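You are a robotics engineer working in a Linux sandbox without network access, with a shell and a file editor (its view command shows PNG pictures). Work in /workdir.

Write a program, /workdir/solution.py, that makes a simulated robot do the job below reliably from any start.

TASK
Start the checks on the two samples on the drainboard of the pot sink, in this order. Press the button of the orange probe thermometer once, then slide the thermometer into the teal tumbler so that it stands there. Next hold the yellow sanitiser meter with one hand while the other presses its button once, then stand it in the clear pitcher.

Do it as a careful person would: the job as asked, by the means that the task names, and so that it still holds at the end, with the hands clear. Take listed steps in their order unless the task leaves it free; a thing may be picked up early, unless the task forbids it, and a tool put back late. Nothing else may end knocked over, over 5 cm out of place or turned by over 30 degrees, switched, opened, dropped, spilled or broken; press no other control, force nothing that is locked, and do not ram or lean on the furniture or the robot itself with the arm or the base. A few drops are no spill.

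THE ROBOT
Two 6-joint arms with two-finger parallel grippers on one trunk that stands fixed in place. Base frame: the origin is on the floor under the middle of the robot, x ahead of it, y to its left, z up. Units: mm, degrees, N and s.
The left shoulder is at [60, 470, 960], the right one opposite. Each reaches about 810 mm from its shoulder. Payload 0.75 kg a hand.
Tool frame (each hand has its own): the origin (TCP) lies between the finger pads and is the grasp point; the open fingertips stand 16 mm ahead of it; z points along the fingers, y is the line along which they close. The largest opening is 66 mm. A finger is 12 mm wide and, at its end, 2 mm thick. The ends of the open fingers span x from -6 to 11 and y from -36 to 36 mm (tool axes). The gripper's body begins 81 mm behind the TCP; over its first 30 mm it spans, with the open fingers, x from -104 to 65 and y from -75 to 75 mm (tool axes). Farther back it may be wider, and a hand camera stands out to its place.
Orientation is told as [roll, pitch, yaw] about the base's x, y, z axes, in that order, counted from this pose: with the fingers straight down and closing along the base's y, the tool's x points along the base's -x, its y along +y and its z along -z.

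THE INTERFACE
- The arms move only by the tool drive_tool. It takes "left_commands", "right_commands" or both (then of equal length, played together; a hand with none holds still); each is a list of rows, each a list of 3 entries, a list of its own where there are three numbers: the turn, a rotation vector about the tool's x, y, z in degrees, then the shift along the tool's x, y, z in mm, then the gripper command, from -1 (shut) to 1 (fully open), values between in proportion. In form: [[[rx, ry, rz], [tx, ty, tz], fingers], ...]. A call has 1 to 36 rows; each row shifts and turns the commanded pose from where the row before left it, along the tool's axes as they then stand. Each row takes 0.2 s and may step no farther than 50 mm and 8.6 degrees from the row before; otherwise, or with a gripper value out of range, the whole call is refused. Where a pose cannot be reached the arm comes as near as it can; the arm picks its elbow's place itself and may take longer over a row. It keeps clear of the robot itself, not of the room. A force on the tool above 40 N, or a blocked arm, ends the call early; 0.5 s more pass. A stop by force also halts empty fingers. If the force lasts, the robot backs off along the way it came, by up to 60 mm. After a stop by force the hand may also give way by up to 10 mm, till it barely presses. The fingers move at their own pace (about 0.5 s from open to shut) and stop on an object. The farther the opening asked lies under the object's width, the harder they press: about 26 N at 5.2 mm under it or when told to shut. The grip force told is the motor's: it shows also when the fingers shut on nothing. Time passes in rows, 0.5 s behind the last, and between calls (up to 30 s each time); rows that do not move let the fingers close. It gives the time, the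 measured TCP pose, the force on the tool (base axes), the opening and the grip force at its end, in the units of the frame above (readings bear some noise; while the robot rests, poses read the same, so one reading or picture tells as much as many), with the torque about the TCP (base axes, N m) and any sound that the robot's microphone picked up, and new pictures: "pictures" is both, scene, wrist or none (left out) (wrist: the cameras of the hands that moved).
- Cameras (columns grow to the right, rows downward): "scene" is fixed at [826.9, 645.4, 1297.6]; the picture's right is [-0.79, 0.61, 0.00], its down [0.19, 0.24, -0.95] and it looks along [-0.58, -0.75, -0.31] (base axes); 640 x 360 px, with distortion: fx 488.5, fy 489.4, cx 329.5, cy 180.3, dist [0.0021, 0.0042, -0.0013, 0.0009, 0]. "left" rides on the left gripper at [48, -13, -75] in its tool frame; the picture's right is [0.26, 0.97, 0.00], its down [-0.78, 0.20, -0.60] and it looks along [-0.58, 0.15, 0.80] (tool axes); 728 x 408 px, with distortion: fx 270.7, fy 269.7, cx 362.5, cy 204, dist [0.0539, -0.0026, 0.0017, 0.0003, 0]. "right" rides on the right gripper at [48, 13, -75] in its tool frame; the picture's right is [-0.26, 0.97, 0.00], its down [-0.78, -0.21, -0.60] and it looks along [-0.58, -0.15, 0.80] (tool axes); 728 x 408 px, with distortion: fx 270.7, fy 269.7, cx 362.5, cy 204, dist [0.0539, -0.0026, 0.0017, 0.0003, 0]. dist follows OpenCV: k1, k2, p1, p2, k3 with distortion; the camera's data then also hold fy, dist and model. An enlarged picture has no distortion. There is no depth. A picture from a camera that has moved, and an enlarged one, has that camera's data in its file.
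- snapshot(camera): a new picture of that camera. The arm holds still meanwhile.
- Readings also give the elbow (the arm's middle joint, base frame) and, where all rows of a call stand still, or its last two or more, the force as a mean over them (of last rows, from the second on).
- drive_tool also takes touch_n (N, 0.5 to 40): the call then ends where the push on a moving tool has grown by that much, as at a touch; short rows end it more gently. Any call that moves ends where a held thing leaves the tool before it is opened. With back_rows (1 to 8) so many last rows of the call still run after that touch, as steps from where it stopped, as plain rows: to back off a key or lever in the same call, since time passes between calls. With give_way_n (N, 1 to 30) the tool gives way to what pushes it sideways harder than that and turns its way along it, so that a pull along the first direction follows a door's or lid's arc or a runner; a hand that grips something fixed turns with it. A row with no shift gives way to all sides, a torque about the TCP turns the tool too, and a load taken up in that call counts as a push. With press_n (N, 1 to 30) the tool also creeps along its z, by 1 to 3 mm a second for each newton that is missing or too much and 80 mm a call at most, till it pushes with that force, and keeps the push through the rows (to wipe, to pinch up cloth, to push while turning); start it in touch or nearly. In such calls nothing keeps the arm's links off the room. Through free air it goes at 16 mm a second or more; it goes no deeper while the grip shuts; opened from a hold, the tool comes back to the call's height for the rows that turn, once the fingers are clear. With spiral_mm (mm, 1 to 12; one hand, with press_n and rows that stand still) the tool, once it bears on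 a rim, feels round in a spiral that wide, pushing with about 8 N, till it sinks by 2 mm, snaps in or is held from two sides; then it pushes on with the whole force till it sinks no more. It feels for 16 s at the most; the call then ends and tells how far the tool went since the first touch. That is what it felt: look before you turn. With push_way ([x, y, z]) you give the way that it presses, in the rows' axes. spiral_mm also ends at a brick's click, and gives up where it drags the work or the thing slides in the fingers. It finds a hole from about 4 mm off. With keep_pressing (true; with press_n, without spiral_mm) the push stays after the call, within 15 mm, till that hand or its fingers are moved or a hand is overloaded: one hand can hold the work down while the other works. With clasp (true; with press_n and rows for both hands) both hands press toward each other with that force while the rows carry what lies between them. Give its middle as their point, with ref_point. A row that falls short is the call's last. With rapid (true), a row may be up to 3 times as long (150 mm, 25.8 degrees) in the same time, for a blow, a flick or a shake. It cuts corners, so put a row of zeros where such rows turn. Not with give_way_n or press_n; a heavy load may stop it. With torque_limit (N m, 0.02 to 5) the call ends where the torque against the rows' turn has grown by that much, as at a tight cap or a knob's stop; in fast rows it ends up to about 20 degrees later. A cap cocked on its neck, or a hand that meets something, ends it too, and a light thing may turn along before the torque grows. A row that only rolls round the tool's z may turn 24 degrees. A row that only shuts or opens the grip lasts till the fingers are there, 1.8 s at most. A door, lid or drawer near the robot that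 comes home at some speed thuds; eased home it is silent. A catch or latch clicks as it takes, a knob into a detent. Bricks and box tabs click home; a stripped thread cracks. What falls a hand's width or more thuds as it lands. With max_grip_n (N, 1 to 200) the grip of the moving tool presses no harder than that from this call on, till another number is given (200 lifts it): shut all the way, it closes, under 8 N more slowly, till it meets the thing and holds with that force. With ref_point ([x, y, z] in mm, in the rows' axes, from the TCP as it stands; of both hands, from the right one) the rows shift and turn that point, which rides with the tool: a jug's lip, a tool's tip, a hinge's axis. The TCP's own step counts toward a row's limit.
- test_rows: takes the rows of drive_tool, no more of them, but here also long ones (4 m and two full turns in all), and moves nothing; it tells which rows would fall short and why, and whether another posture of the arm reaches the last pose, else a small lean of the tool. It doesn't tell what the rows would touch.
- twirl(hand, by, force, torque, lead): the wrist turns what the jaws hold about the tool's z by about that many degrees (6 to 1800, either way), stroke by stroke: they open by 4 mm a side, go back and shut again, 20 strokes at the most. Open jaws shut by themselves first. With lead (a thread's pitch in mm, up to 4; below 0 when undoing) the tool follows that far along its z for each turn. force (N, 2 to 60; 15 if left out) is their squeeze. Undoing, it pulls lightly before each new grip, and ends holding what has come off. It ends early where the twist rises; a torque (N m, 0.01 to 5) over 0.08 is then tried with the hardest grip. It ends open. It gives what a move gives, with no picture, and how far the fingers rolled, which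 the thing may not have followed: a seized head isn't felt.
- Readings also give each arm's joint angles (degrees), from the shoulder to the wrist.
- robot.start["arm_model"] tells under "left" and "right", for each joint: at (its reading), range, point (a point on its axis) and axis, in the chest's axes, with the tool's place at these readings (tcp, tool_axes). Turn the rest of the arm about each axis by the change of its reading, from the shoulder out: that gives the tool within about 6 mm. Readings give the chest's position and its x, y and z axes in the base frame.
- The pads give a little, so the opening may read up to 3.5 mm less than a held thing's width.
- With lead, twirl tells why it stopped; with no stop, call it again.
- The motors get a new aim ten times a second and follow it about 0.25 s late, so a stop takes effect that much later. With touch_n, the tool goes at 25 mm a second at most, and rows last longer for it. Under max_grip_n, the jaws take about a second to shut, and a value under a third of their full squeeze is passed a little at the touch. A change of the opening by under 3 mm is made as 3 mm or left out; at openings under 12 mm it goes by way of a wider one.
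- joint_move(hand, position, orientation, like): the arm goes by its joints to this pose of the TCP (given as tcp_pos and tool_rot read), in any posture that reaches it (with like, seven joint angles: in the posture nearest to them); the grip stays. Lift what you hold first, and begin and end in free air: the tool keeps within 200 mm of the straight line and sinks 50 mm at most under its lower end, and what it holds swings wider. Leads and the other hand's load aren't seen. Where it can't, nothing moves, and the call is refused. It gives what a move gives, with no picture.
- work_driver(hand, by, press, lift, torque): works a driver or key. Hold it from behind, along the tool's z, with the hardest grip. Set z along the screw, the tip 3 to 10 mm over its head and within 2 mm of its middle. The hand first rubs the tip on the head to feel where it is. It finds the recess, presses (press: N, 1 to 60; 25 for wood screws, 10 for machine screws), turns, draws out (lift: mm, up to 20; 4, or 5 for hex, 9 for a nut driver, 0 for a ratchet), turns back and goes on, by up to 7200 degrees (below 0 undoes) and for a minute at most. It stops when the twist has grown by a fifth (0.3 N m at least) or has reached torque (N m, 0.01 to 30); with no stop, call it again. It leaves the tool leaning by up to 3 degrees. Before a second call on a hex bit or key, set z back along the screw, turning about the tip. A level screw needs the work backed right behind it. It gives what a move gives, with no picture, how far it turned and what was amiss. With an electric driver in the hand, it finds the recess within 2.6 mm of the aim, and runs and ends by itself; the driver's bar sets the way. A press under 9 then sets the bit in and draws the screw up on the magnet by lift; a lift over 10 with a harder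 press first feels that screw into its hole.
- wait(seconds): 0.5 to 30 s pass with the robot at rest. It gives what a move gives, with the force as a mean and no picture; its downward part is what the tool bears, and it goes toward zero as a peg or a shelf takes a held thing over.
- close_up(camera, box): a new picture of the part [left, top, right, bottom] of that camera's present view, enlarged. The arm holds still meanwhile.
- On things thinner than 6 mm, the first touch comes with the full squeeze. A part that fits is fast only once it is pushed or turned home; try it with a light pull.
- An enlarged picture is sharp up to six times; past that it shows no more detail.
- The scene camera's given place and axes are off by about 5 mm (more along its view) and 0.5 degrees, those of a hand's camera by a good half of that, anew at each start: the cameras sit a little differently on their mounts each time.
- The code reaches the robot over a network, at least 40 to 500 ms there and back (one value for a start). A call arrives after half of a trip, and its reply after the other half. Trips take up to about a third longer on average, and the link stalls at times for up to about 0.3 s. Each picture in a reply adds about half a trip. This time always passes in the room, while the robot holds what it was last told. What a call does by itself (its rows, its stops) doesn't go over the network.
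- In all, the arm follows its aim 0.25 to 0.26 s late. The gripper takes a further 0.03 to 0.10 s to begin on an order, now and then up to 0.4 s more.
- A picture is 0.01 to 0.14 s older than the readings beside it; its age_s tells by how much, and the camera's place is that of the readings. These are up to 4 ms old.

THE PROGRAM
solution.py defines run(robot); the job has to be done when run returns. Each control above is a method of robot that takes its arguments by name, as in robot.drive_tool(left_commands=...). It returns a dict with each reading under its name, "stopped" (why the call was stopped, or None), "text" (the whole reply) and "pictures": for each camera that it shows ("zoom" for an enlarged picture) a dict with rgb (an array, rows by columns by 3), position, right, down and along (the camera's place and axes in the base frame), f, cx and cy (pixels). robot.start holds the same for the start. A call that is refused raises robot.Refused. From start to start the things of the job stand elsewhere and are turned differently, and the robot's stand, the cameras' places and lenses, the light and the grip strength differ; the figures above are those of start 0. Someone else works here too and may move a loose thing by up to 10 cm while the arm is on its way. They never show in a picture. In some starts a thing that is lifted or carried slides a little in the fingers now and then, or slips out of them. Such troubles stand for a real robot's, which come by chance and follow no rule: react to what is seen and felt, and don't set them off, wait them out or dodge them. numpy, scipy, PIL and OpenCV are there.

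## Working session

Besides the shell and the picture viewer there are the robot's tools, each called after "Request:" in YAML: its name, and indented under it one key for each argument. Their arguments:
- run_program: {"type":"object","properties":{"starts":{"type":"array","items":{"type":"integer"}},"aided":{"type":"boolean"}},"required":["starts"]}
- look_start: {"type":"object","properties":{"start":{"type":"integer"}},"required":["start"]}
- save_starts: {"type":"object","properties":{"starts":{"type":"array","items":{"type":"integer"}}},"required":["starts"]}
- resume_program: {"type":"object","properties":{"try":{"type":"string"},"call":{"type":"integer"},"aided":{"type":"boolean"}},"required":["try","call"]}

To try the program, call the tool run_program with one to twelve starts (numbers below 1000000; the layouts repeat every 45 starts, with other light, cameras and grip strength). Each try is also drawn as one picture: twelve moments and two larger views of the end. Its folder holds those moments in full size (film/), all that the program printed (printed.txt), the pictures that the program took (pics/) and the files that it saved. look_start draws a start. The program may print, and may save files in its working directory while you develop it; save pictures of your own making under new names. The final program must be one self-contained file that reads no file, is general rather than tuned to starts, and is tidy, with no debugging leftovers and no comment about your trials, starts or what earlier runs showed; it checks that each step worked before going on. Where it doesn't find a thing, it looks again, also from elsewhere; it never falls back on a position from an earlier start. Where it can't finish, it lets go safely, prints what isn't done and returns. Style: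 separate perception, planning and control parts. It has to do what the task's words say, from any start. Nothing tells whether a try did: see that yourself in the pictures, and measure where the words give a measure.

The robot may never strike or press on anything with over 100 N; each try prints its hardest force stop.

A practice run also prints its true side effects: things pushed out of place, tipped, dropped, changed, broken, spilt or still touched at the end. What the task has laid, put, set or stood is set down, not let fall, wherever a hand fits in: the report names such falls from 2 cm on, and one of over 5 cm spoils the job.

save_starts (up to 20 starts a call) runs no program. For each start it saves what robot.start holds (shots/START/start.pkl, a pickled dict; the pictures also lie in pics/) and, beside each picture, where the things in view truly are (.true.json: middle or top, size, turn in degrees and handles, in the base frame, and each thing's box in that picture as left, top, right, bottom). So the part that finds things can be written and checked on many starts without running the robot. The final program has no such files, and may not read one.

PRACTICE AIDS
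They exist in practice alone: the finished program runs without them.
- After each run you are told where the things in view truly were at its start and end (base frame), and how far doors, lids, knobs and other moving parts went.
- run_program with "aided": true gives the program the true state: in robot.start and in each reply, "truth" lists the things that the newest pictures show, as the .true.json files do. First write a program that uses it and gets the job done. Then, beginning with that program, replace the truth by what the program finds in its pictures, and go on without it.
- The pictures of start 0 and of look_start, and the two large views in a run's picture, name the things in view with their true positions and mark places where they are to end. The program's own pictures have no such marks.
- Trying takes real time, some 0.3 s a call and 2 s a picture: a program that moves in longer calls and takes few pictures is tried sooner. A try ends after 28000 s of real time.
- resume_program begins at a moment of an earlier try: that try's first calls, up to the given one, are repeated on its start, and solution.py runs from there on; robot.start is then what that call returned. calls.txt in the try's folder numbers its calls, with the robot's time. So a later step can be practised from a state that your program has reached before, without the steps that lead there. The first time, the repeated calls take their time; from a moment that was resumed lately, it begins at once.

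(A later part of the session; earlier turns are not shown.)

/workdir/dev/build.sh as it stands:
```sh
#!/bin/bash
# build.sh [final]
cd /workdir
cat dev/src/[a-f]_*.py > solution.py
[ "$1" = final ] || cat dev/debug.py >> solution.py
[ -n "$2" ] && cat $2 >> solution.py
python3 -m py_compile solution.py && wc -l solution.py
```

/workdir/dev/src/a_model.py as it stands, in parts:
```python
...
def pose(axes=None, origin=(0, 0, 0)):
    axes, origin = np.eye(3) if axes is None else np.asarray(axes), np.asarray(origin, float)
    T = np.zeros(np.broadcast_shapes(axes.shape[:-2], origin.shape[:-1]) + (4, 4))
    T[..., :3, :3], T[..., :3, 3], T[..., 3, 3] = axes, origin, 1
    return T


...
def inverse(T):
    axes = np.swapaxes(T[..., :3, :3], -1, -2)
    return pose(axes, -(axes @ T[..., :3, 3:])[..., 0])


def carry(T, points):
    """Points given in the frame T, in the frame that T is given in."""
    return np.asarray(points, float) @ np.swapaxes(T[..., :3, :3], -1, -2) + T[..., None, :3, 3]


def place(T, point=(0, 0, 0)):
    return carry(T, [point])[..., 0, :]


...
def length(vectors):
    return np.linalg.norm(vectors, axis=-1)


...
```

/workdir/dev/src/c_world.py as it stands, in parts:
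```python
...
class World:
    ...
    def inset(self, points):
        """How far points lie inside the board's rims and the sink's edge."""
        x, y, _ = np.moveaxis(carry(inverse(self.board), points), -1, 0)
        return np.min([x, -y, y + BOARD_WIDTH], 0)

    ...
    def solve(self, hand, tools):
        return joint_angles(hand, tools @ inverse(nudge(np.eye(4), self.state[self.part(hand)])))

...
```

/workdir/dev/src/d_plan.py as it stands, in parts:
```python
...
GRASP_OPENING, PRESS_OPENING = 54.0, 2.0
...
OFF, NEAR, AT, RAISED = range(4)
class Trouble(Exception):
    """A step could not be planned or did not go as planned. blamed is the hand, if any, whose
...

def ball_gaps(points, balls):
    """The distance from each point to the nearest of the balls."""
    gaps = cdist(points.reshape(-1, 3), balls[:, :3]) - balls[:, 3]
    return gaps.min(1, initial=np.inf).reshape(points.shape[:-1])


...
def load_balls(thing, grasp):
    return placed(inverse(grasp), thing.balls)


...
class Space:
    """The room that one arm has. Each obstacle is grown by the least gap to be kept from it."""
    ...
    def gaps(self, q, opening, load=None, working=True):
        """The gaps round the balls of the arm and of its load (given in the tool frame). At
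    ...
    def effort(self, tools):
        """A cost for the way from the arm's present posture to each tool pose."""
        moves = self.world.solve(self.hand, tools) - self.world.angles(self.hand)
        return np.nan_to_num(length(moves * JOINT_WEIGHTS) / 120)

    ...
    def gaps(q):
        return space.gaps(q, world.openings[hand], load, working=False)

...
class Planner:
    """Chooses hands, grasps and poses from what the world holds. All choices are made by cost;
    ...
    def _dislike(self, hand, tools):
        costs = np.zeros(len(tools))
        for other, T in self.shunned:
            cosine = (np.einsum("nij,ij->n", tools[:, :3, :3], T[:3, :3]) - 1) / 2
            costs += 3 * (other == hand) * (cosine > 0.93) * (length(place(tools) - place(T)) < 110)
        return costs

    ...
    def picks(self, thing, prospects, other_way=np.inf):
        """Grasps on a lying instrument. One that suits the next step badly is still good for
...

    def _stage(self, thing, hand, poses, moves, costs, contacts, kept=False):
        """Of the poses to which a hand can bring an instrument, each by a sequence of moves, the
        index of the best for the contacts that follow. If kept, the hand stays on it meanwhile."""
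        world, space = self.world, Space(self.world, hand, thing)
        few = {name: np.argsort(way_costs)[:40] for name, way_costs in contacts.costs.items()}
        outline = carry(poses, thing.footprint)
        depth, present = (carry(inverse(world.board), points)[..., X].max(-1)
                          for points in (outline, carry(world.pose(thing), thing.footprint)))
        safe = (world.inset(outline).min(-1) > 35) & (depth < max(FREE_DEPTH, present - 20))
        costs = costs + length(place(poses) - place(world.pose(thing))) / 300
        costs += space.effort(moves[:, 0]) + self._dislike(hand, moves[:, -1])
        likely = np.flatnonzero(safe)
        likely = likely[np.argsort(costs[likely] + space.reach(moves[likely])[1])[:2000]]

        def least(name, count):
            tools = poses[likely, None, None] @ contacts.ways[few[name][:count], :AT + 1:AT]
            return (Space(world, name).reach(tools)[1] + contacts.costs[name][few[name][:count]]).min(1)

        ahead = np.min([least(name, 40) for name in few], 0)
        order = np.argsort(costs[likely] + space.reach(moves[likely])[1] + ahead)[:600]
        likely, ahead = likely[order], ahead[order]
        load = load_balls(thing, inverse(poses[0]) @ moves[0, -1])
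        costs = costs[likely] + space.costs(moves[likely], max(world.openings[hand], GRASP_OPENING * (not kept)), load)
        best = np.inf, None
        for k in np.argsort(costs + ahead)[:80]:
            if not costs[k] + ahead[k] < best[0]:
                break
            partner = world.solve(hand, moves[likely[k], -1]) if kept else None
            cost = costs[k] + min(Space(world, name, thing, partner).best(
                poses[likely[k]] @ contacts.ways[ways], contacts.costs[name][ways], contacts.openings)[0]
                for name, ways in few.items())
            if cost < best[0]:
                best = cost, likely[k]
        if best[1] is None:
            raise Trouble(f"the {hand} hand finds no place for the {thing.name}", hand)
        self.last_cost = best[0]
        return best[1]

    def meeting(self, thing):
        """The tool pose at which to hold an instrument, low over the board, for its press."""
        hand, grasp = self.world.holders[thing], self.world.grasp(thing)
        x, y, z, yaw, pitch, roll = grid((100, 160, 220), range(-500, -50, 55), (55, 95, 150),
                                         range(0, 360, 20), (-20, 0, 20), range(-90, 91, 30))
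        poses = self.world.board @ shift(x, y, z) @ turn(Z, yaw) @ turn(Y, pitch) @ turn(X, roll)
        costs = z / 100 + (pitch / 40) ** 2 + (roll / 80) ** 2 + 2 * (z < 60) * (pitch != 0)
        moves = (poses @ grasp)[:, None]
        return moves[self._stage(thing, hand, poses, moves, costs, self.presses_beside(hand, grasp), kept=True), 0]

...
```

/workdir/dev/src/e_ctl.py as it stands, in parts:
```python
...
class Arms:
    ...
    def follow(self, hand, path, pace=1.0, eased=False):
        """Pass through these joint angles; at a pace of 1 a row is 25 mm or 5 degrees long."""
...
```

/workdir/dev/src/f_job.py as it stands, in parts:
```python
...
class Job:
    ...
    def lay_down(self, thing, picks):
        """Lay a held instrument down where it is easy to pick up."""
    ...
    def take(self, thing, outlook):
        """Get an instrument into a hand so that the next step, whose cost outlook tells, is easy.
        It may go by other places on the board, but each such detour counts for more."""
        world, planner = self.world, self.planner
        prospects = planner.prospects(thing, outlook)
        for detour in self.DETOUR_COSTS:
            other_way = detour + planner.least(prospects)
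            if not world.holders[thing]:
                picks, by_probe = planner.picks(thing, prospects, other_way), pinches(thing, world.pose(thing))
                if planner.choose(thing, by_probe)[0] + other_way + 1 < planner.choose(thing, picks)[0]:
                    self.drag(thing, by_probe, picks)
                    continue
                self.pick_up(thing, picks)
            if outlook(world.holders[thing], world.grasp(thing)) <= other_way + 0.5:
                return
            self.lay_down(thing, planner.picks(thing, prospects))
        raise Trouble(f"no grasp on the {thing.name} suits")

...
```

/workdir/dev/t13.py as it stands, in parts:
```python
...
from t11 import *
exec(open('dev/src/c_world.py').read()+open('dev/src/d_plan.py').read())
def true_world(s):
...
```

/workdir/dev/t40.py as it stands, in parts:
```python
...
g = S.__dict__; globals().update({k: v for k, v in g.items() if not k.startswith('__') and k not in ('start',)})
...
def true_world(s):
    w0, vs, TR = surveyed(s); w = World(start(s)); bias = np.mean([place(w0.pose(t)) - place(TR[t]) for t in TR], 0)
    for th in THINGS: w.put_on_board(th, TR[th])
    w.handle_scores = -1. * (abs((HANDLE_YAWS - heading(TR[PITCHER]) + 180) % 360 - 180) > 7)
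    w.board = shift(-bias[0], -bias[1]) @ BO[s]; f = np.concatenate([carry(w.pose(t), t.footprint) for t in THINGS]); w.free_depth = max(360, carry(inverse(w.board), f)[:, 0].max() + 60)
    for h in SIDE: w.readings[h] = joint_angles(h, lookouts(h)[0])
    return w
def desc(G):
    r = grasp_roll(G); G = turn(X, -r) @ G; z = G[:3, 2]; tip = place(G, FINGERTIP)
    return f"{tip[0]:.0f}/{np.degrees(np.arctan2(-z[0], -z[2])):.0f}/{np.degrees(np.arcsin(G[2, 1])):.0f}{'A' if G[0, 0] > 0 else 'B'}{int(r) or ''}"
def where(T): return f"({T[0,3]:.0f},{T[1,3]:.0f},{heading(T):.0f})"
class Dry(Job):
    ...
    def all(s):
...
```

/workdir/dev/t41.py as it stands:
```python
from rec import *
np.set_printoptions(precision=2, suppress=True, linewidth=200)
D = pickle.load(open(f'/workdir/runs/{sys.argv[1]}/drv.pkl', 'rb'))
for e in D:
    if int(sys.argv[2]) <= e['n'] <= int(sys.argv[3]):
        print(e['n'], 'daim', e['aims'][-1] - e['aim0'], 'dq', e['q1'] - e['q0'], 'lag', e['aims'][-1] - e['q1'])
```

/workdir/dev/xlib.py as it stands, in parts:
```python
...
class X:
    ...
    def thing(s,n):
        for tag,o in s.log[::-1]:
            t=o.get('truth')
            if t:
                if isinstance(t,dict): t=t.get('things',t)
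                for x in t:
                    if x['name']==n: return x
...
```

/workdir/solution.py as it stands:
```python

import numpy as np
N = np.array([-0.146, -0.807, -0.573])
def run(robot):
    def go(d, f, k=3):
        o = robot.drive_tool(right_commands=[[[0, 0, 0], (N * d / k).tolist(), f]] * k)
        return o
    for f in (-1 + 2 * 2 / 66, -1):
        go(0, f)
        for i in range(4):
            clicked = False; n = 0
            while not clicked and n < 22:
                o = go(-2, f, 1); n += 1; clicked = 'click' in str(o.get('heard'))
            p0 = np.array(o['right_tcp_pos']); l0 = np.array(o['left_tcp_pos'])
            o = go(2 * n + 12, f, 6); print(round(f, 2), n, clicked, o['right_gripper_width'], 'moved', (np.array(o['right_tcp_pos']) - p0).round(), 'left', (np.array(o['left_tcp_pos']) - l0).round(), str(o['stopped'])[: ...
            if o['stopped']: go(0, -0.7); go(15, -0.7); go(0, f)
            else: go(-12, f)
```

```bash
cd /workdir/dev; python3 - <<'EOF'
s=open('src/d_plan.py').read()
a=s.index('    def _stage('); b=s.index('    def meeting(')
s=s[:a]+'''    def _stage(self, thing, hand, poses, moves, costs, contacts, kept=False):
        """Of the poses to which a hand can bring an instrument, each by a sequence of moves, the
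        index of the best for the contacts that follow. If kept, the hand stays on it meanwhile.
        Cheap tests thin the poses out for the dearer ones."""
        world, space = self.world, Space(self.world, hand, thing)
        few = {name: np.argsort(way_costs)[:min(60, np.isfinite(way_costs).sum())]
               for name, way_costs in contacts.costs.items() if np.isfinite(way_costs).any()}

        def depth(T):
            return carry(inverse(world.board) @ T, thing.footprint)[..., X].max(-1)

        def roughly_ahead(name, chosen):
            follower, ways = Space(world, name, thing), contacts.ways[few[name]]
            way_costs = contacts.costs[name][few[name]]
            reach = follower.reach(poses[chosen, None, None] @ ways[:, (OFF, AT)])[1] + way_costs
            likeliest = np.argsort(reach)[:, :3].T
            return np.min([follower.costs(poses[chosen, None] @ ways[k][:, (OFF, AT)], contacts.openings[AT])
                           + way_costs[k] for k in likeliest], 0).clip(None, reach.min(1) + 2)

        def ahead(name, index):
            follower = Space(world, name, thing, world.solve(hand, moves[index, -1]) if kept else None)
            return follower.best(poses[index] @ contacts.ways[few[name]], contacts.costs[name][few[name]],
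                                 contacts.openings)[0]

        safe = ((world.inset(carry(poses, thing.footprint)).min(-1) > 35)
                & (depth(poses) < max(FREE_DEPTH, depth(world.pose(thing)) - 20)))
        costs = (np.where(safe, costs, np.inf) + length(place(poses) - place(world.pose(thing))) / 300
                 + space.effort(moves[:, 0]) + self._dislike(hand, moves[:, -1]))
        chosen = cheapest(costs + space.reach(moves)[1], 2000)
        costs[chosen] += space.costs(moves[chosen], world.openings[hand] if kept else GRASP_OPENING,
                                     load_balls(thing, inverse(poses[0]) @ moves[0, -1]))
        chosen = chosen[cheapest(costs[chosen], 900)]
        best = np.inf, None
        if few and len(chosen):
            bounds = costs[chosen] + np.min([roughly_ahead(name, chosen) for name in few], 0)
            for k in cheapest(bounds, 100):
                if bounds[k] < best[0]:
                    cost = costs[chosen[k]] + min(ahead(name, chosen[k]) for name in few)
                    best = (cost, chosen[k]) if cost < best[0] else best
        if best[1] is None:
            raise Trouble(f"the {hand} hand finds no place for the {thing.name}", hand)
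        self.last_cost = best[0]
        return best[1]

'''+s[b:]
s=s.replace('''def ball_gaps(''','''def cheapest(costs, count):
    """The indices of so many lowest finite costs, in order."""
    return np.argsort(costs)[:min(count, np.isfinite(costs).sum())]


def ball_gaps(''')
s=s.replace('''        few = {name: np.argsort(way_costs)[:min(60, np.isfinite(way_costs).sum())]
               for name, way_costs in contacts.costs.items() if np.isfinite(way_costs).any()}
''','''        few = {name: cheapest(way_costs, 60) for name, way_costs in contacts.costs.items()
               if np.isfinite(way_costs).any()}
''')
open('src/d_plan.py','w').write(s)
EOF
cat > dry.sh <<'EOF'
#!/bin/bash
cd /workdir/dev; export OMP_NUM_THREADS=1 OPENBLAS_NUM_THREADS=1
L=${@:-$(seq 0 34)}
echo $L | tr ' ' '\n' | xargs -P2 -n3 python3 t40.py 2>&1 | sort -n | sed 's/ ~[0-9]//g' | cut -c1-260
EOF
chmod +x dry.sh; ./dry.sh
```

```text
0 P r1.7 t43 j52 G r5.4 -25/20/0A j43 LAY(360,-107,150)5.7 G l2.3 -8/30/-8A j45 I0.4 | G r2.6 10/-30/0A M(360,-42,140)z55 P l1.3 t43 LAY(360,-17,134)3.3 G r2.1 10/10/8A j49 I0.9 | 11s
1 P l0.2 t15 G l0.3 -8/10/0A I0.4 | G l2.4 10/-30/0A M(409,59,-120)z55 P r1.4 t43 LAY(409,54,-104)3.9 G r3.0 10/20/-8A j49 I1.2 | 9s
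2 P r1.2 t30 j49 G r2.9 10/-20/-8A j51 I1.4 | G r3.0 10/-40/0A M(477,-32,120)z55 P l0.7 t30 LAY(357,-88,150)2.6 G r1.0 10/10/0A I0.8 | 9s
3 P l1.4 t43 DRAG l1.9 -110/11/-27B j46 >(544,126,82)7.2 G l4.3 -8/20/8A j48 I0.2 | G l6.0 10/-30/-8B M(453,52,-56)z55 P r2.2 t55 FAIL the left hand finds no place for the meter 10s
4 P l0.9 t30 G l1.8 -8/30/0A j48 I0.3 | G l2.7 -8/-30/0A M(357,58,-140)z55 P r0.7 t30 LAY(357,53,-150)2.1 G r1.3 10/20/0A I0.8 | 9s
5 P l1.3 t43 DRAG l0.7 -110/-21/-15B >(543,159,44)2.4 G l1.8 10/-10/8A j44 I0.5 | G l2.8 10/-30/0A M(405,115,-99)z55 P r1.3 t43 LAY(407,-0,-104)1.9 G r1.4 10/20/0A I1.2 | 10s
6 P l0.2 t15 G l0.2 -8/10/0A I0.4 | G l2.7 10/-30/0A M(356,57,-140)z95 P r1.6 t43 LAY(356,82,-75)3.5 G l2.9 28/-0/0A I1.6 | 9s
7 P l0.7 t30 G l1.4 10/40/0A I0.5 | G l3.9 44/50/0A M(475,19,80)z55 P r1.6 t43 LAY(446,79,-150)3.2 G r1.8 10/40/0A I1.0 | 9s
8 P l0.7 t30 G l3.0 10/-10/-15A j49 I0.4 | G l2.4 10/-30/0A M(356,59,-140)z55 P r1.3 t43 LAY(356,84,-135)2.3 G r2.2 10/30/0A I1.0 | 9s
9 P r1.0 t30 DRAG r0.5 -110/-10/15B >(499,-222,-55)1.1 G r0.6 -8/-0/0A I0.7 | G l3.0 10/-40/0A M(357,-92,-79)z55 P r0.8 t30 LAY(357,-92,-90)1.8 G r0.8 10/20/0A I0.8 | 9s
10 P l0.8 t30 DRAG r1.5 -135/-22/-27B >(496,107,109)3.7 G l1.4 -8/10/8A j51 I0.4 | G l4.6 10/-30/0A M(460,-42,-120)z55 P r1.3 t43 LAY(460,13,-75)3.1 G r2.4 10/30/-8A j51 I1.2 | 9s
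11 P l0.7 t30 G l0.6 -8/30/0A I0.3 | G r3.4 10/-30/8A j52 M(358,12,140)z55 P l1.3 t43 LAY(358,-18,150)3.8 G r1.6 10/10/8A I0.9 | 9s
12 P l1.3 t43 G l3.1 -8/-30/0B LAY(445,69,-75)1.6 G l0.9 10/-10/0A j50 I0.4 | G r3.5 10/-30/8A M(355,64,140)z95 P l1.4 t43 FAIL the right hand finds no place for the meter 9s
13 P r2.4 t30 j45 DRAG l0.5 -135/-20/0B >(554,183,31)11.6 G l2.7 28/-10/8A j46 I0.4 | G l2.7 10/-30/0A j52 M(417,-37,-120)z55 P r1.4 t43 LAY(357,-42,-105)1.2 G r0.8 10/10/0A I0.9 | 9s
14 P r1.3 t43 DRAG r1.5 -110/-0/-27B >(429,-11,108)1.7 G l1.2 -8/20/0A j45 I0.4 | G r3.1 10/-30/0A M(357,26,80)z55 P l1.3 t43 LAY(357,-84,135)1.7 G r1.0 10/10/0A I0.8 | 8s
15 P l0.7 t30 G l1.5 -8/30/8A I0.3 | DRAG l1.7 -160/-21/-15B >(480,62,-90)2.7 G l2.4 10/-30/0A M(474,113,-98)z55 P r1.8 t43 j49 LAY(416,51,-119)3.3 G r1.7 28/20/0A I0.7 | 11s
16 P l0.3 t15 G l0.2 -8/10/0A I0.3 | DRAG l1.7 -110/-0/-15B >(439,60,-76)3.3 G l2.7 10/-30/0A M(407,62,-80)z55 P r1.3 t43 LAY(408,2,-104)1.6 G r1.2 10/20/0A I1.1 | 9s
17 P l0.6 t15 G l3.8 -42/-20/0A LAY(506,239,60)0.6 G l0.2 -8/10/0A I0.4 | G l3.0 10/-20/0A M(356,59,-120)z55 P r2.1 t55 LAY(356,59,-120)1.1 G r1.1 10/20/0A I0.7 | 9s
18 P l1.3 t43 DRAG l1.2 -110/-11/-27B >(569,318,91)1.2 G l0.5 -8/20/0A I0.3 | G l5.4 -8/-0/0A j51 LAY(462,340,-164)4.9 G l2.9 10/-20/0A M(405,159,-179)z95 P r3.0 t55 LAY(462,340,-179)5.2 G l4.1 10/-0/-8A I4.1 | 10s
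19 P l0.9 t30 DRAG l1.4 -110/22/-27B >(501,100,112)3.0 G l0.5 -8/20/0A I0.3 | G l2.5 10/-30/0A M(409,-43,-140)z55 P r1.4 t43 LAY(409,37,-90)2.3 G r1.9 28/20/-8A I0.7 | 9s
20 P l0.7 t30 G l3.2 -8/21/15A j47 I0.5 | G l2.4 10/-30/0A M(409,61,-80)z55 P r1.3 t43 LAY(409,31,-104)2.3 G r1.1 28/20/0A I0.6 | 9s
21 P r0.7 t30 G r3.7 28/30/0A LAY(357,-92,-104)2.6 G r1.2 -8/-0/0A I1.4 | G r4.6 -8/10/0A LAY(417,-151,-59)2.7 G r2.3 10/-30/0A M(357,-92,160)z55 P l1.4 t43 LAY(357,-92,150)1.2 G r1.0 10/10/0A I0.8 | 9s
22 P l0.7 t30 G l1.1 10/-10/-8A I0.3 | G l3.5 10/-30/-8A M(409,-49,-119)z55 P r1.4 t43 LAY(408,1,-89)2.5 G r2.2 10/10/-8A j49 I1.3 | 8s
23 P l2.7 t55 j51 DRAG l2.7 -110/-13/38B j46 >(461,101,-140)1.7 G l1.0 -8/10/-8A I0.4 | G l6.2 28/-31/15A M(417,10,-140)z55 P r2.1 t43 LAY(387,35,-106)3.2 G r1.3 10/20/0A I1.1 | 10s
24 P r0.7 t15 j50 G r3.3 -8/20/0A LAY(385,-43,165)1.5 G l0.9 -8/30/0A I0.3 | G l2.5 10/-30/0A M(475,18,-40)z95 P r1.3 t43 LAY(385,-13,-90)2.2 G r0.8 28/20/0A I0.5 | 10s
25 P l0.5 t15 G l5.0 44/40/8A I0.6 | G l3.2 10/-40/0A M(405,57,-140)z95 P r0.8 t30 LAY(405,57,-75)6.7 G l4.9 -8/-10/0B LAY(405,87,-135)3.2 G r2.5 10/30/0A j51 I1.0 | 10s
26 P l0.3 t15 G l0.7 -8/-0/0A j48 I0.5 | G l4.3 10/-20/8A M(458,56,-120)z55 P r1.6 t43 FAIL the left hand finds no place for the meter 9s
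27 P r1.3 t43 DRAG l1.0 -110/-40/0B >(477,-197,-74)2.2 G r0.9 -8/-0/0A I1.1 | G r2.8 10/-30/0A M(357,-145,140)z55 P l1.4 t43 LAY(357,-150,150)1.1 G r1.0 10/10/0A I0.8 | 9s
28 P l0.8 t30 G l1.6 28/30/0A I0.4 | G l4.7 28/30/0B M(405,74,140)z95 P r3.7 t55 LAY(435,-11,180)3.2 G r1.8 28/20/0A j48 I0.8 | 9s
29 P l0.7 t30 G l3.4 10/-10/-15A j45 I0.3 | G r5.2 -25/-0/0A LAY(359,-77,-75)4.4 G r3.7 10/-20/-8A j52 M(358,-42,140)z55 P l1.6 t43 LAY(419,-77,-59)5.2 G r3.8 10/-0/0A j44 I2.4 | 11s
30 P r0.7 t30 DRAG l1.0 -110/-31/15B >(486,-92,-96)3.1 G r4.5 -8/20/0A LAY(386,14,-135)1.9 G l1.3 10/-10/-8A j51 I0.3 | DRAG r9.5 -110/22/-27B j52 >(344,-80,-116)6.3 G l4.5 -8/-20/-8A j45 M(356,-96,-120)z55 P r1.4 t43 LAY(356,-76,-90)1.4 G r0.9 10/10/0A I0.9 |
31 P l1.8 t43 DRAG r3.4 -160/-36/-38B j49 >(512,90,120)1.5 G l0.5 -8/20/0A I0.3 | G l3.4 -8/-30/0A M(357,56,-119)z55 P r0.8 t30 LAY(356,81,-104)2.0 G r1.8 28/20/0A I0.7 | 9s
32 P l0.7 t30 G l3.5 10/21/-15A j44 I0.3 | G l2.4 10/-30/0A M(358,56,-120)z55 P r1.4 t43 LAY(358,51,-105)1.5 G r1.4 10/20/0A I1.1 | 9s
33 P l1.0 t30 G l3.9 10/41/15A j47 I0.4 | G l5.5 -8/-10/8A j45 M(417,68,-120)z95 P r1.8 t43 LAY(357,43,-105)3.1 G r0.8 10/20/0A I0.7 | 8s
34 P l1.3 t43 DRAG l2.8 -110/36/-38B >(562,263,72)1.7 G l0.9 -8/-0/8A I0.4 | G l2.4 10/-30/0A M(356,56,-119)z55 P r1.3 t43 LAY(356,51,-104)1.6 G r1.0 10/20/0A I0.9 | 9s
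```

```bash
cd /workdir/dev; cat > t47.py <<'EOF'
from t40 import *
orig = Planner._stage
def st(self, thing, hand, poses, moves, costs, contacts, kept=False):
    try: return orig(self, thing, hand, poses, moves, costs, contacts, kept)
    except Trouble:
        w = self.world; sp = Space(w, hand, thing); q, r = sp.reach(moves); ok = np.isfinite(r) & (w.inset(carry(poses, thing.footprint)).min(-1) > 35)
        G = inverse(poses[0]) @ moves[0, -1]; g = sp.gaps(q[ok], 54, load_balls(thing, G)); m = g.min((1, 2)); print('ok', ok.sum(), 'free', (m > -6).sum(), (m > 10).sum(), 'worst ball', np.bincount(g.min(1).argmin(1)), desc(G))
        n = 'right'; f = cheapest(contacts.costs[n], 60); P = poses[ok][m > -6]; rr = Space(w, n).reach(P[:, None, None] @ contacts.ways[f])[1]; print('reachable by follower', np.isfinite(rr).any(1).sum(), [where(p) for p in P[::len(P) // 12 + 1]])
        raise
Planner._stage = st
for s in map(int, sys.argv[1:]):
    d = Dry(true_world(s))
    try: d.all()
    except Trouble as e: d.out.append('FAIL ' + str(e))
EOF
python3 t47.py 3 12 26 | cut -c1-400
```

```text
ok 529 free 95 39 worst ball [ 1  1  0 19  6  6 10  0  1  3  6  8  2 15 14  0  0  1 36 21 10  7 22 81  1  7  0  1  6  2  0 16  5 22  0  0  0  0  0  3 25 14  0  0  0  0  5  8  4  4  3  5 11  1 11 12 30 18 17 14 10  3  0  1] 10/-30/-8B
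reachable by follower 4 ['(474,-11,-60)', '(389,74,-60)', '(474,31,-31)', '(432,74,-31)', '(348,159,-166)', '(516,31,-31)', '(474,73,-31)', '(348,202,104)', '(517,73,-15)', '(559,73,-1)', '(559,115,-31)', '(391,286,60)']
ok 355 free 35 0 worst ball [ 0  0  0  4  0  9  6  1  0  0  2  0  7  2 41  4  0  1 16 18  0  0  1 13 47 34 28  8  0  0  2  9  0  0  0  0  0  0  3 20  2  0  0  0  0  0  0  0  0  1  0  0  4  2  8 10 49  3] 10/-30/8A
reachable by follower 0 ['(324,98,106)', '(355,69,106)', '(354,99,106)', '(385,39,120)', '(384,99,90)', '(415,39,106)', '(445,69,76)', '(476,-50,0)', '(475,-20,106)', '(506,-80,0)', '(536,-80,106)', '(566,-110,60)']
ok 202 free 58 26 worst ball [ 0  0  0  9  3  2  0  0  0  0  4  0  0  0  0  0  0  0  0  3  0  0  0  0  4  0  0  0  6  0  0  0  0  0  0  0  0 13 86 30  0  4  0  0  0  0  0  0  0  0  0  0  1  0  8 12 16  1] 10/-20/8A
reachable by follower 1 ['(428,51,-90)', '(427,171,106)', '(458,81,-75)', '(457,171,90)', '(457,231,90)', '(488,82,-75)', '(487,172,76)', '(487,232,76)', '(486,262,106)', '(517,232,60)', '(547,202,45)', '(577,142,15)']
```

```bash
cd /workdir/dev; python3 - <<'EOF'
s=open('src/f_job.py').read()
s=s.replace("self.lay_down(thing, planner.picks(thing, prospects))\n        raise","self.lay_down(thing, planner.picks(thing, prospects, other_way + 3))\n        raise")
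open('src/f_job.py','w').write(s)
EOF
./dry.sh 3 12 26 18 29 30; ./build.sh debug
```

```text
3 P l1.4 t43 DRAG l1.9 -110/11/-27B j46 >(544,126,82)7.2 G l4.3 -8/20/8A j48 I0.2 | G l6.0 10/-30/-8B M(453,52,-56)z55 P r2.2 t55 LAY(432,74,-46)8.4 G l6.7 -8/-10/0B LAY(432,74,-46)9.7 G l8.6 -8/-10/0B LAY(432,74,-46)11.7 G l11.6 -8/-10/0B LAY(432,74,-46)14.7 
12 P l1.3 t43 G l3.1 -8/-30/0B LAY(445,69,-75)1.6 G l0.9 10/-10/0A j50 I0.4 | G r3.5 10/-30/8A M(355,64,140)z95 P l1.4 t43 LAY(354,99,90)11.2 G l5.9 -8/-10/8A LAY(325,-22,-90)9.2 G r6.3 10/-0/0A I2.3 | 9s
18 P l1.3 t43 DRAG l1.2 -110/-11/-27B >(569,318,91)1.2 G l0.5 -8/20/0A I0.3 | G l5.4 -8/-0/0A j51 LAY(462,340,-164)4.9 G l2.9 10/-20/0A M(405,159,-179)z95 P r3.0 t55 LAY(462,340,-179)5.2 G l4.1 10/-0/-8A I4.1 | 10s
26 P l0.3 t15 G l0.7 -8/-0/0A j48 I0.5 | G l4.3 10/-20/8A M(458,56,-120)z55 P r1.6 t43 LAY(458,81,-75)7.1 G l5.2 -8/-10/0A LAY(458,81,-75)8.5 G l7.2 -8/-10/0A LAY(458,81,-75)10.5 G l10.2 -8/-10/0A LAY(458,81,-75)13.5 FAIL no grasp on the meter suits 8s
29 P l0.7 t30 G l3.4 10/-10/-15A j45 I0.3 | G r5.2 -25/-0/0A LAY(359,-77,-75)4.4 G r3.7 10/-20/-8A j52 M(358,-42,140)z55 P l1.6 t43 LAY(419,-77,-59)5.2 G r3.8 10/-0/0A j44 I2.4 | 10s
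30 P r0.7 t30 DRAG l1.0 -110/-31/15B >(486,-92,-96)3.1 G r4.5 -8/20/0A LAY(386,14,-135)1.9 G l1.3 10/-10/-8A j51 I0.3 | DRAG r9.5 -110/22/-27B j52 >(344,-80,-116)6.3 G l4.5 -8/-20/-8A j45 M(356,-96,-120)z55 P r1.4 t43 LAY(356,-76,-90)1.4 G r0.9 10/10/0A I0.9 |
1905 solution.py
```

Request:
run_program:
  starts: [0,3,4,12,13,18]
  aided: true

```text
start 0: the program ran to its end; ended at 322 s after 155 calls; force stops 0; side effects: none; picture: runs/019_start0/film.png
truly, at the start (base frame, mm): probe thermometer on key middle [553.0, -213.0, 922.0], slid to -0.0 (shut 0.0, open 4.0); probe thermometer middle [586.0, -127.0, 904.0], turned 159.0 degrees; teal cup top [333.0, 206.0, 897.0], turned 26.0 degrees; sanitiser meter middle [381.0, -34.0, 904.0], turned 35.0 degrees; sanitiser meter on key middle [326.0, 46.0, 922.0], slid to -0.0 (shut 0.0, open 4.0); pitcher middle [412.0, -240.0, 977.0], turned 0.0 degrees; tumbler middle [333.0, 206.0, 956.0], turned 26.0 degrees
truly, at the end (base frame, mm): probe thermometer on key middle [335.0, 183.0, 1103.0], slid to -0.0 (shut 0.0, open 4.0); probe thermometer middle [334.0, 193.0, 1009.0], turned -177.0 degrees; teal cup top [333.0, 206.0, 897.0], turned 26.0 degrees; sanitiser meter middle [379.0, -229.0, 1004.0], turned 0.0 degrees; sanitiser meter on key middle [380.0, -196.0, 1097.0], slid to -0.0 (shut 0.0, open 4.0); pitcher middle [412.0, -240.0, 977.0], turned 0.0 degrees; tumbler middle [333.0, 206.0, 956.0], turned 26.0 degrees
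truly, parts that move: probe thermometer on key slides from 0 (shut) to 4 (open) mm: -0 at the start, -0 to 3.2 on the way, -0 at the end; sanitiser meter on key slides from 0 (shut) to 4 (open) mm: -0 at the start, -0 to 4 on the way, -0 at the end

start 3: the program ran to its end; ended at 2621 s after 1889 calls; force stops 1, the hardest at 40 N; side effects: none; picture: runs/019_start3/film.png
truly, at the start (base frame, mm): probe thermometer on key middle [660.0, 226.0, 922.0], slid to -0.0 (shut 0.0, open 4.0); probe thermometer middle [624.0, 141.0, 904.0], turned -23.0 degrees; teal cup top [478.0, 251.0, 897.0], turned -83.0 degrees; sanitiser meter middle [392.0, 63.0, 904.0], turned -132.0 degrees; sanitiser meter on key middle [464.0, -1.0, 922.0], slid to -0.0 (shut 0.0, open 4.0); tumbler middle [478.0, 251.0, 956.0], turned -83.0 degrees; pitcher middle [636.0, -120.0, 977.0], turned 34.0 degrees
truly, at the end (base frame, mm): probe thermometer on key middle [492.0, 270.0, 1103.0], slid to -0.0 (shut 0.0, open 4.0); probe thermometer middle [485.0, 261.0, 1009.0], turned -37.0 degrees; teal cup top [478.0, 251.0, 897.0], turned -83.0 degrees; sanitiser meter middle [444.0, 109.0, 904.0], turned -104.0 degrees; sanitiser meter on key middle [537.0, 86.0, 922.0], slid to -0.0 (shut 0.0, open 4.0); tumbler middle [478.0, 251.0, 956.0], turned -83.0 degrees
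truly, parts that move: probe thermometer on key slides from 0 (shut) to 4 (open) mm: -0 at the start, -0 to 3.8 on the way, -0 at the end; sanitiser meter on key slides from 0 (shut) to 4 (open) mm: -0 at the start, -0 to 3.4 on the way, -0 at the end
Trouble: the left arm stopped: stopped in row 3 (left hand): the force on the tool passed its limit at 40 N (the readings are from after the stop); the commanded pose is now the measured one
Trouble: the left hand does not see the thermometer
Trouble: the left arm stopped: stopped in row 13 (left hand): the held thing left the tool; the commanded pose is now the measured one
Trouble: no grasp on the meter suits
Trouble: no grasp on the meter suits
Trouble: no grasp on the meter suits
Trouble: the left arm stopped: stopped in row 5 (left hand): the held thing left the tool; the commanded pose is now the measured one
Trouble: the left arm stopped: stopped in row 7 (left hand): the held thing left the tool; the commanded pose is now the measured one
Trouble: no grasp on the meter suits
Trouble: no grasp on the meter suits
Trouble: no grasp on the meter suits
Trouble: no grasp on the meter suits
Trouble: no grasp on the meter suits
Trouble: no grasp on the meter suits
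Trouble: no grasp on the meter suits
Trouble: no grasp on the meter suits
Trouble: no grasp on the meter suits
Trouble: no grasp on the meter suits
Trouble: no grasp on the meter suits
Trouble: no grasp on the meter suits
Trouble: no grasp on the meter suits
Trouble: no grasp on the meter suits
Trouble: no grasp on the meter suits
Trouble: no grasp on the meter suits
Trouble: no grasp on the meter suits
Trouble: the left arm stopped: stopped in row 7 (left hand): the held thing left the tool; the commanded pose is now the measured one
Trouble: no grasp on the meter suits
Not done: stand the meter in the pitcher

start 4: the program ran to its end; ended at 237 s after 128 calls; force stops 0; side effects: none; picture: runs/019_start4/film.png
truly, at the start (base frame, mm): probe thermometer on key middle [548.0, 145.0, 922.0], slid to -0.0 (shut 0.0, open 4.0); probe thermometer middle [557.0, 53.0, 904.0], turned 5.0 degrees; teal cup top [471.0, 249.0, 897.0], turned -35.0 degrees; sanitiser meter middle [361.0, 42.0, 904.0], turned 143.0 degrees; sanitiser meter on key middle [303.0, -35.0, 922.0], slid to -0.0 (shut 0.0, open 4.0); pitcher middle [412.0, -143.0, 977.0], turned 0.0 degrees; tumbler middle [471.0, 249.0, 956.0], turned -35.0 degrees
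truly, at the end (base frame, mm): probe thermometer on key middle [490.0, 261.0, 1103.0], slid to -0.0 (shut 0.0, open 4.0); probe thermometer middle [482.0, 255.0, 1009.0], turned -65.0 degrees; teal cup top [471.0, 249.0, 897.0], turned -35.0 degrees; sanitiser meter middle [391.0, -144.0, 1004.0], turned -93.0 degrees; sanitiser meter on key middle [424.0, -146.0, 1097.0], slid to -0.0 (shut 0.0, open 4.0); tumbler middle [471.0, 249.0, 956.0], turned -35.0 degrees; pitcher middle [412.0, -143.0, 977.0], turned 0.0 degrees
truly, parts that move: probe thermometer on key slides from 0 (shut) to 4 (open) mm: -0 at the start, -0 to 3.9 on the way, -0 at the end; sanitiser meter on key slides from 0 (shut) to 4 (open) mm: -0 at the start, -0 to 3.2 on the way, -0 at the end

start 12: the program ran to its end; ended at 354 s after 167 calls; force stops 0; side effects: none; picture: runs/019_start12/film.png
truly, at the start (base frame, mm): probe thermometer on key middle [567.0, 58.0, 922.0], slid to -0.0 (shut 0.0, open 4.0); probe thermometer middle [510.0, 131.0, 904.0], turned -142.0 degrees; teal cup top [338.0, 231.0, 897.0], turned -29.0 degrees; sanitiser meter middle [363.0, 21.0, 904.0], turned -3.0 degrees; sanitiser meter on key middle [368.0, 118.0, 922.0], slid to -0.0 (shut 0.0, open 4.0); tumbler middle [338.0, 231.0, 956.0], turned -29.0 degrees; pitcher middle [365.0, -180.0, 977.0], turned 0.0 degrees; round tub middle [753.0, 130.0, 947.0], turned -90.0 degrees
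truly, at the end (base frame, mm): probe thermometer on key middle [362.0, 234.0, 1102.0], slid to -0.0 (shut 0.0, open 4.0); probe thermometer middle [351.0, 231.0, 1009.0], turned -80.0 degrees; teal cup top [338.0, 231.0, 897.0], turned -29.0 degrees; sanitiser meter middle [336.0, -169.0, 1004.0], turned -5.0 degrees; sanitiser meter on key middle [338.0, -136.0, 1097.0], slid to -0.0 (shut 0.0, open 4.0); tumbler middle [338.0, 231.0, 956.0], turned -29.0 degrees; pitcher middle [365.0, -180.0, 977.0], turned 0.0 degrees
truly, parts that move: probe thermometer on key slides from 0 (shut) to 4 (open) mm: -0 at the start, -0 to 2.6 on the way, -0 at the end; sanitiser meter on key slides from 0 (shut) to 4 (open) mm: -0 at the start, -0 to 2.5 on the way, -0 at the end

start 13: the program ran to its end; ended at 1816 s after 906 calls; force stops 0; side effects: none; picture: runs/019_start13/film.png
truly, at the start (base frame, mm): probe thermometer on key middle [577.0, -82.0, 922.0], slid to -0.0 (shut 0.0, open 4.0); probe thermometer middle [529.0, -3.0, 904.0], turned -149.0 degrees; teal cup top [429.0, 228.0, 897.0], turned 20.0 degrees; sanitiser meter middle [402.0, 8.0, 904.0], turned 178.0 degrees; sanitiser meter on key middle [399.0, -88.0, 922.0], slid to -0.0 (shut 0.0, open 4.0); pitcher middle [399.0, -207.0, 977.0], turned 180.0 degrees; tumbler middle [429.0, 228.0, 956.0], turned 20.0 degrees
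truly, at the end (base frame, mm): probe thermometer on key middle [428.0, 204.0, 1103.0], slid to -0.0 (shut 0.0, open 4.0); probe thermometer middle [427.0, 215.0, 1009.0], turned 163.0 degrees; teal cup top [429.0, 228.0, 897.0], turned 20.0 degrees; sanitiser meter middle [402.0, 8.0, 904.0], turned 178.0 degrees; sanitiser meter on key middle [399.0, -88.0, 922.0], slid to -0.0 (shut 0.0, open 4.0); pitcher sink top [431.0, -207.0, 897.0], turned 180.0 degrees; pitcher middle [399.0, -207.0, 977.0], turned 180.0 degrees; tumbler middle [429.0, 228.0, 956.0], turned 20.0 degrees
truly, parts that move: probe thermometer on key slides from 0 (shut) to 4 (open) mm: -0 at the start, -0 to 3 on the way, -0 at the end; sanitiser meter on key slides from 0 (shut) to 4 (open) mm: -0 at the start, -0 to -0 on the way, -0 at the end
Trouble: the thermometer is not where it was
Trouble: the left arm stopped: left hand out of reach, approached as far as the arm can
Trouble: the thermometer is nowhere to be seen
Trouble: the thermometer is nowhere to be seen
Trouble: the thermometer is nowhere to be seen
Trouble: the thermometer is nowhere to be seen
Trouble: the thermometer is nowhere to be seen
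Trouble: the thermometer is nowhere to be seen
Trouble: the thermometer is nowhere to be seen
Trouble: the thermometer is nowhere to be seen
Trouble: the thermometer is nowhere to be seen
Trouble: the thermometer is nowhere to be seen
Trouble: the thermometer is nowhere to be seen
Trouble: the thermometer is nowhere to be seen
Trouble: the thermometer is nowhere to be seen
Trouble: the thermometer is nowhere to be seen
Trouble: the thermometer is nowhere to be seen
Trouble: the thermometer is nowhere to be seen
Trouble: the thermometer is nowhere to be seen
Trouble: the thermometer is nowhere to be seen
Trouble: the thermometer is nowhere to be seen
Trouble: the thermometer is nowhere to be seen
Trouble: the thermometer is nowhere to be seen
Trouble: the thermometer is nowhere to be seen
Trouble: the thermometer is nowhere to be seen
Trouble: the thermometer is nowhere to be seen
Trouble: the thermometer is nowhere to be seen
Trouble: the thermometer is nowhere to be seen
Trouble: the thermometer is nowhere to be seen
Not done: stand the thermometer in the tumbler; press the meter's button; stand the meter in the pitcher

start 18: the program ran to its end; ended at 284 s after 155 calls; force stops 0; side effects: none; picture: runs/019_start18/film.png
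truly, at the start (base frame, mm): probe thermometer on key middle [697.0, 239.0, 922.0], slid to -0.0 (shut 0.0, open 4.0); probe thermometer middle [633.0, 172.0, 904.0], turned -44.0 degrees; teal cup top [356.0, 272.0, 897.0], turned -171.0 degrees; sanitiser meter middle [460.0, 192.0, 904.0], turned 180.0 degrees; sanitiser meter on key middle [460.0, 95.0, 922.0], slid to -0.0 (shut 0.0, open 4.0); pitcher middle [394.0, -52.0, 977.0], turned -85.0 degrees; tumbler middle [356.0, 272.0, 956.0], turned -171.0 degrees
truly, at the end (base frame, mm): probe thermometer on key middle [375.0, 284.0, 1103.0], slid to -0.0 (shut 0.0, open 4.0); probe thermometer middle [366.0, 279.0, 1009.0], turned -51.0 degrees; teal cup top [356.0, 272.0, 897.0], turned -171.0 degrees; sanitiser meter middle [396.0, -31.0, 1004.0], turned -163.0 degrees; sanitiser meter on key middle [405.0, -62.0, 1097.0], slid to -0.0 (shut 0.0, open 4.0); tumbler middle [356.0, 272.0, 956.0], turned -171.0 degrees; pitcher middle [394.0, -52.0, 977.0], turned -85.0 degrees
truly, parts that move: probe thermometer on key slides from 0 (shut) to 4 (open) mm: -0 at the start, -0 to 4 on the way, -0 at the end; sanitiser meter on key slides from 0 (shut) to 4 (open) mm: -0 at the start, -0 to 3.3 on the way, -0 at the end
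```

```bash
cd /workdir/dev; n=$(grep "nowhere" ../runs/019_start13/dev.txt | head -1 | sed 's/^\[\([0-9]*\).*/\1/'); echo $n; awk -v a=$((n-42)) -v b=$((n-24)) '{n=substr($1,2)+0} n>=a && n<=b' ../runs/019_start13/dev.txt | grep -v "park\|travel\|settled" | cut -c1-170; grep -B4 "out of reach" ../runs/019_start13/dev.txt | cut -c1-170 | head
```

```text
152
[110 218]   see left thermometer True  (q0.92 d[ 0  0  0  0 -1  0] ok) err [1.3 3.1 0.5] [2.6 2.9 1.4] held tip[11.5 -0.2 -4.9] b-8 s1 w0 A
[111 218]   see scene tumbler True  (q0.83 d[ 3  2  4 -1  0  0] ok) err [1.4 1.8]
[111 218]   see scene thermometer True  (q0.71 d[-1  4 10 -1 10 -4] ok) err [1.  2.4 0.9] [2.7 3.7 0.9] held tip[11.7 -0.2 -4.7] b-8 s0 w0 A
[112 218]   see left tumbler True  (q0.82 d[1 3 2 1 0 0] ok) err [1.5 2. ]
[113 222]   drive l 9 [ 430.1  210.2 1090.5] q [ 9 16 99 86 90 64] F 12 w 37.3   
[114 223]   drive l 2 [ 430.3  211.  1090.4] q [ 9 16 99 86 90 63] F 17 w 37.3   
[115 224]   drive l 2 [ 430.4  211.3 1090.2] q [ 9 16 99 86 90 63] F 20 w 37.3   
[116 226]   drive l 2 [ 429.9  211.5 1089.9] q [ 9 16 99 86 90 63] F 22 w 37.3   
[117 227]   drive l 2 [ 430.5  212.5 1078.2] q [ 9 17 99 85 90 62] F 17 w 37.4   
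[118 229]   drive l 2 [ 430.6  212.5 1078.7] q [ 9 17 99 85 90 62] F 1 w 54.4   ['left hand out of reach, approached as far as the arm can']
[118 229] TROUBLE the left arm stopped: left hand out of reach, approached as far as the arm can
[118 229] next_step
[119 230]   drive l 2 [ 430.6  212.5 1078.7] q [ 9 17 99 85 90 62] F 1 w 54.4   
[120 232]   drive l 9 [ 442.5  273.1 1063.3] q [ 0 20 99 81 98 59] F 13 w 54.4   
[121 240]   drive l 36 [ 299.8  324.1 1174.1] q [ 13 -23  96  27  93 -22] F 6 w 54.4   
[122 243]   drive l 11 [ 280.9  349.1 1200.9] q [ 14 -30  95  18  92 -36] F 5 w 54.4   
[123 244]   drive l 2 [ 281.2  349.6 1202. ] q [ 15 -30  95  18  92 -36] F 7 w 65.9   
[123 244] locate
[124 244]   see scene tumbler True  (q0.66 d[3 2 3 0 0 0] ok) err [1.5 2. ]
[124 244]   see scene thermometer False  
[124 244]   see scene meter True  (q0.81 d[ 5 -3 -3  3  0  0] ok) err [ 1.4 -0.7  0. ] [ 0.7 -0.2  0.1]
[124 244]   see scene pitcher True  (q0.70 d[11 23 11  1  0  0] ok) err [ 2.  -1.1] yaw 180.0 handle 180.0 (1.8) n2
[125 246]   drive l 3 [ 288.3  347.3 1204.8] q [ 15 -28  92  18  94 -36] F 12 w 65.9   
[126 246]   see left tumbler True  (q0.70 d[ 3 -1  4  0 -1  0] ok) err [1.4 2.1]
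[126 246]   see left thermometer False  
[126 246]   see left meter False  err [ 1.2 -0.4  0. ] [0.6 0.1 0.1]
[126 246]   see left pitcher False  err [ 1.8 -0.8] yaw 180.0
[127 246]   see scene thermometer False  
[128 249]   drive r 2 [ 286.2 -348.2 1212.3] q [ 14 -27  90  18  97 -35] F 15 w 65.9   
[115 224]   drive l 2 [ 430.4  211.3 1090.2] q [ 9 16 99 86 90 63] F 20 w 37.3   
[116 226]   drive l 2 [ 429.9  211.5 1089.9] q [ 9 16 99 86 90 63] F 22 w 37.3   
[117 227]   drive l 2 [ 430.5  212.5 1078.2] q [ 9 17 99 85 90 62] F 17 w 37.4   
[117 227]   settled 3.1 [-2.9 -0.2  0.3 -0.1 -0.1  0.3]
[118 229]   drive l 2 [ 430.6  212.5 1078.7] q [ 9 17 99 85 90 62] F 1 w 54.4   ['left hand out of reach, approached as far as the arm can']
[118 229] TROUBLE the left arm stopped: left hand out of reach, approached as far as the arm can
```

```bash
cd /workdir/dev; python3 t41.py 019_start13 108 120; grep -h "out of reach" ../runs/*/dev.txt | grep drive | cut -c1-170 | head; grep -B3 -A1 "TROUBLE the left arm stopped: stopped in row 3 \|does not see" ../runs/019_start3/dev.txt | cut -c1-150 | head -12
```

```text
108 daim [-0.63 -0.67  1.56 -1.31 -0.95 -0.71] dq [-0.8 -0.6  1.3 -0.9 -0.4 -0.7] lag [ 0.07 -2.09  0.1   0.23 -0.4  -0.24]
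109 daim [ -1.14   3.74  12.46  -0.23  -0.53 -14.06] dq [ -1.1   1.8  12.3  -0.3  -0.6 -14.1] lag [ 0.04 -0.15  0.26  0.3  -0.34 -0.2 ]
113 daim [ -1.33   4.02   9.45   0.5   -1.6  -13.37] dq [ -1.1   3.3   9.1   1.5  -1.7 -12.2] lag [-0.2   0.57  0.61 -0.7  -0.23 -1.36]
114 daim [-0.12  0.42  0.2  -0.62 -0.04 -0.66] dq [-0.1  0.1  0.3  0.4  0.1 -0.5] lag [-0.22  0.89  0.5  -1.72 -0.37 -1.53]
115 daim [-0.07  0.35  0.04 -0.84  0.04 -0.38] dq [ 0.   0.   0.   0.   0.1 -0.5] lag [-0.29  1.24  0.54 -2.56 -0.43 -1.4 ]
116 daim [-0.07  0.35  0.04 -0.84 -0.06 -0.08] dq [-0.1  0.   0.  -0.1  0.1 -0.1] lag [-0.25  1.59  0.58 -3.3  -0.6  -1.38]
117 daim [-0.01  0.35  0.04 -0.78 -0.12 -0.02] dq [ 0.   0.9  0.1 -1.5 -0.2 -0.7] lag [-0.26  1.04  0.52 -2.58 -0.52 -0.7 ]
118 daim [0. 0. 0. 0. 0. 0.] dq [0.  0.  0.  0.1 0.1 0.2] lag [-0.26  1.04  0.52 -2.68 -0.62 -0.9 ]
119 daim [0. 0. 0. 0. 0. 0.] dq [0. 0. 0. 0. 0. 0.] lag [0. 0. 0. 0. 0. 0.]
120 daim [-8.23  1.12 -3.25 -3.61  7.64  0.92] dq [-8.5  2.6 -0.7 -4.   7.1 -3.5] lag [ 0.27 -1.48 -2.55  0.39  0.54  4.42]
[118 229]   drive l 2 [ 430.6  212.5 1078.7] q [ 9 17 99 85 90 62] F 1 w 54.4   ['left hand out of reach, approached as far as the arm can']
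[27 40]   drive l 3 [661.3 226.6 960.6] q [ 18  36  67  23  37 -17] F 29 w 2.6   
[28 41]   drive l 3 [661.6 227.  959.9] q [ 18  35  68  23  36 -18] F 34 w 2.6   
[29 43]   drive l 3 [661.1 227.3 960.7] q [ 18  35  68  23  36 -18] F 13 w 2.6  stopped in row 3 (left hand): the force on the tool passed its limit a
[29 43] TROUBLE the left arm stopped: stopped in row 3 (left hand): the force on the tool passed its limit at 40 N (the readings are from after the st
[29 43] next_step
--
[34 55] travel left
[35 61]   drive l 26 [ 628.3  219.  1033.9] q [ 32  31  60 -30  56  46] F 18 w 1.9   
[36 61]   see left thermometer False  err [ 4.  1. -0.] [ 3.1  1.1 -0.1]
[36 61] TROUBLE the left hand does not see the thermometer
[36 61] next_step
```

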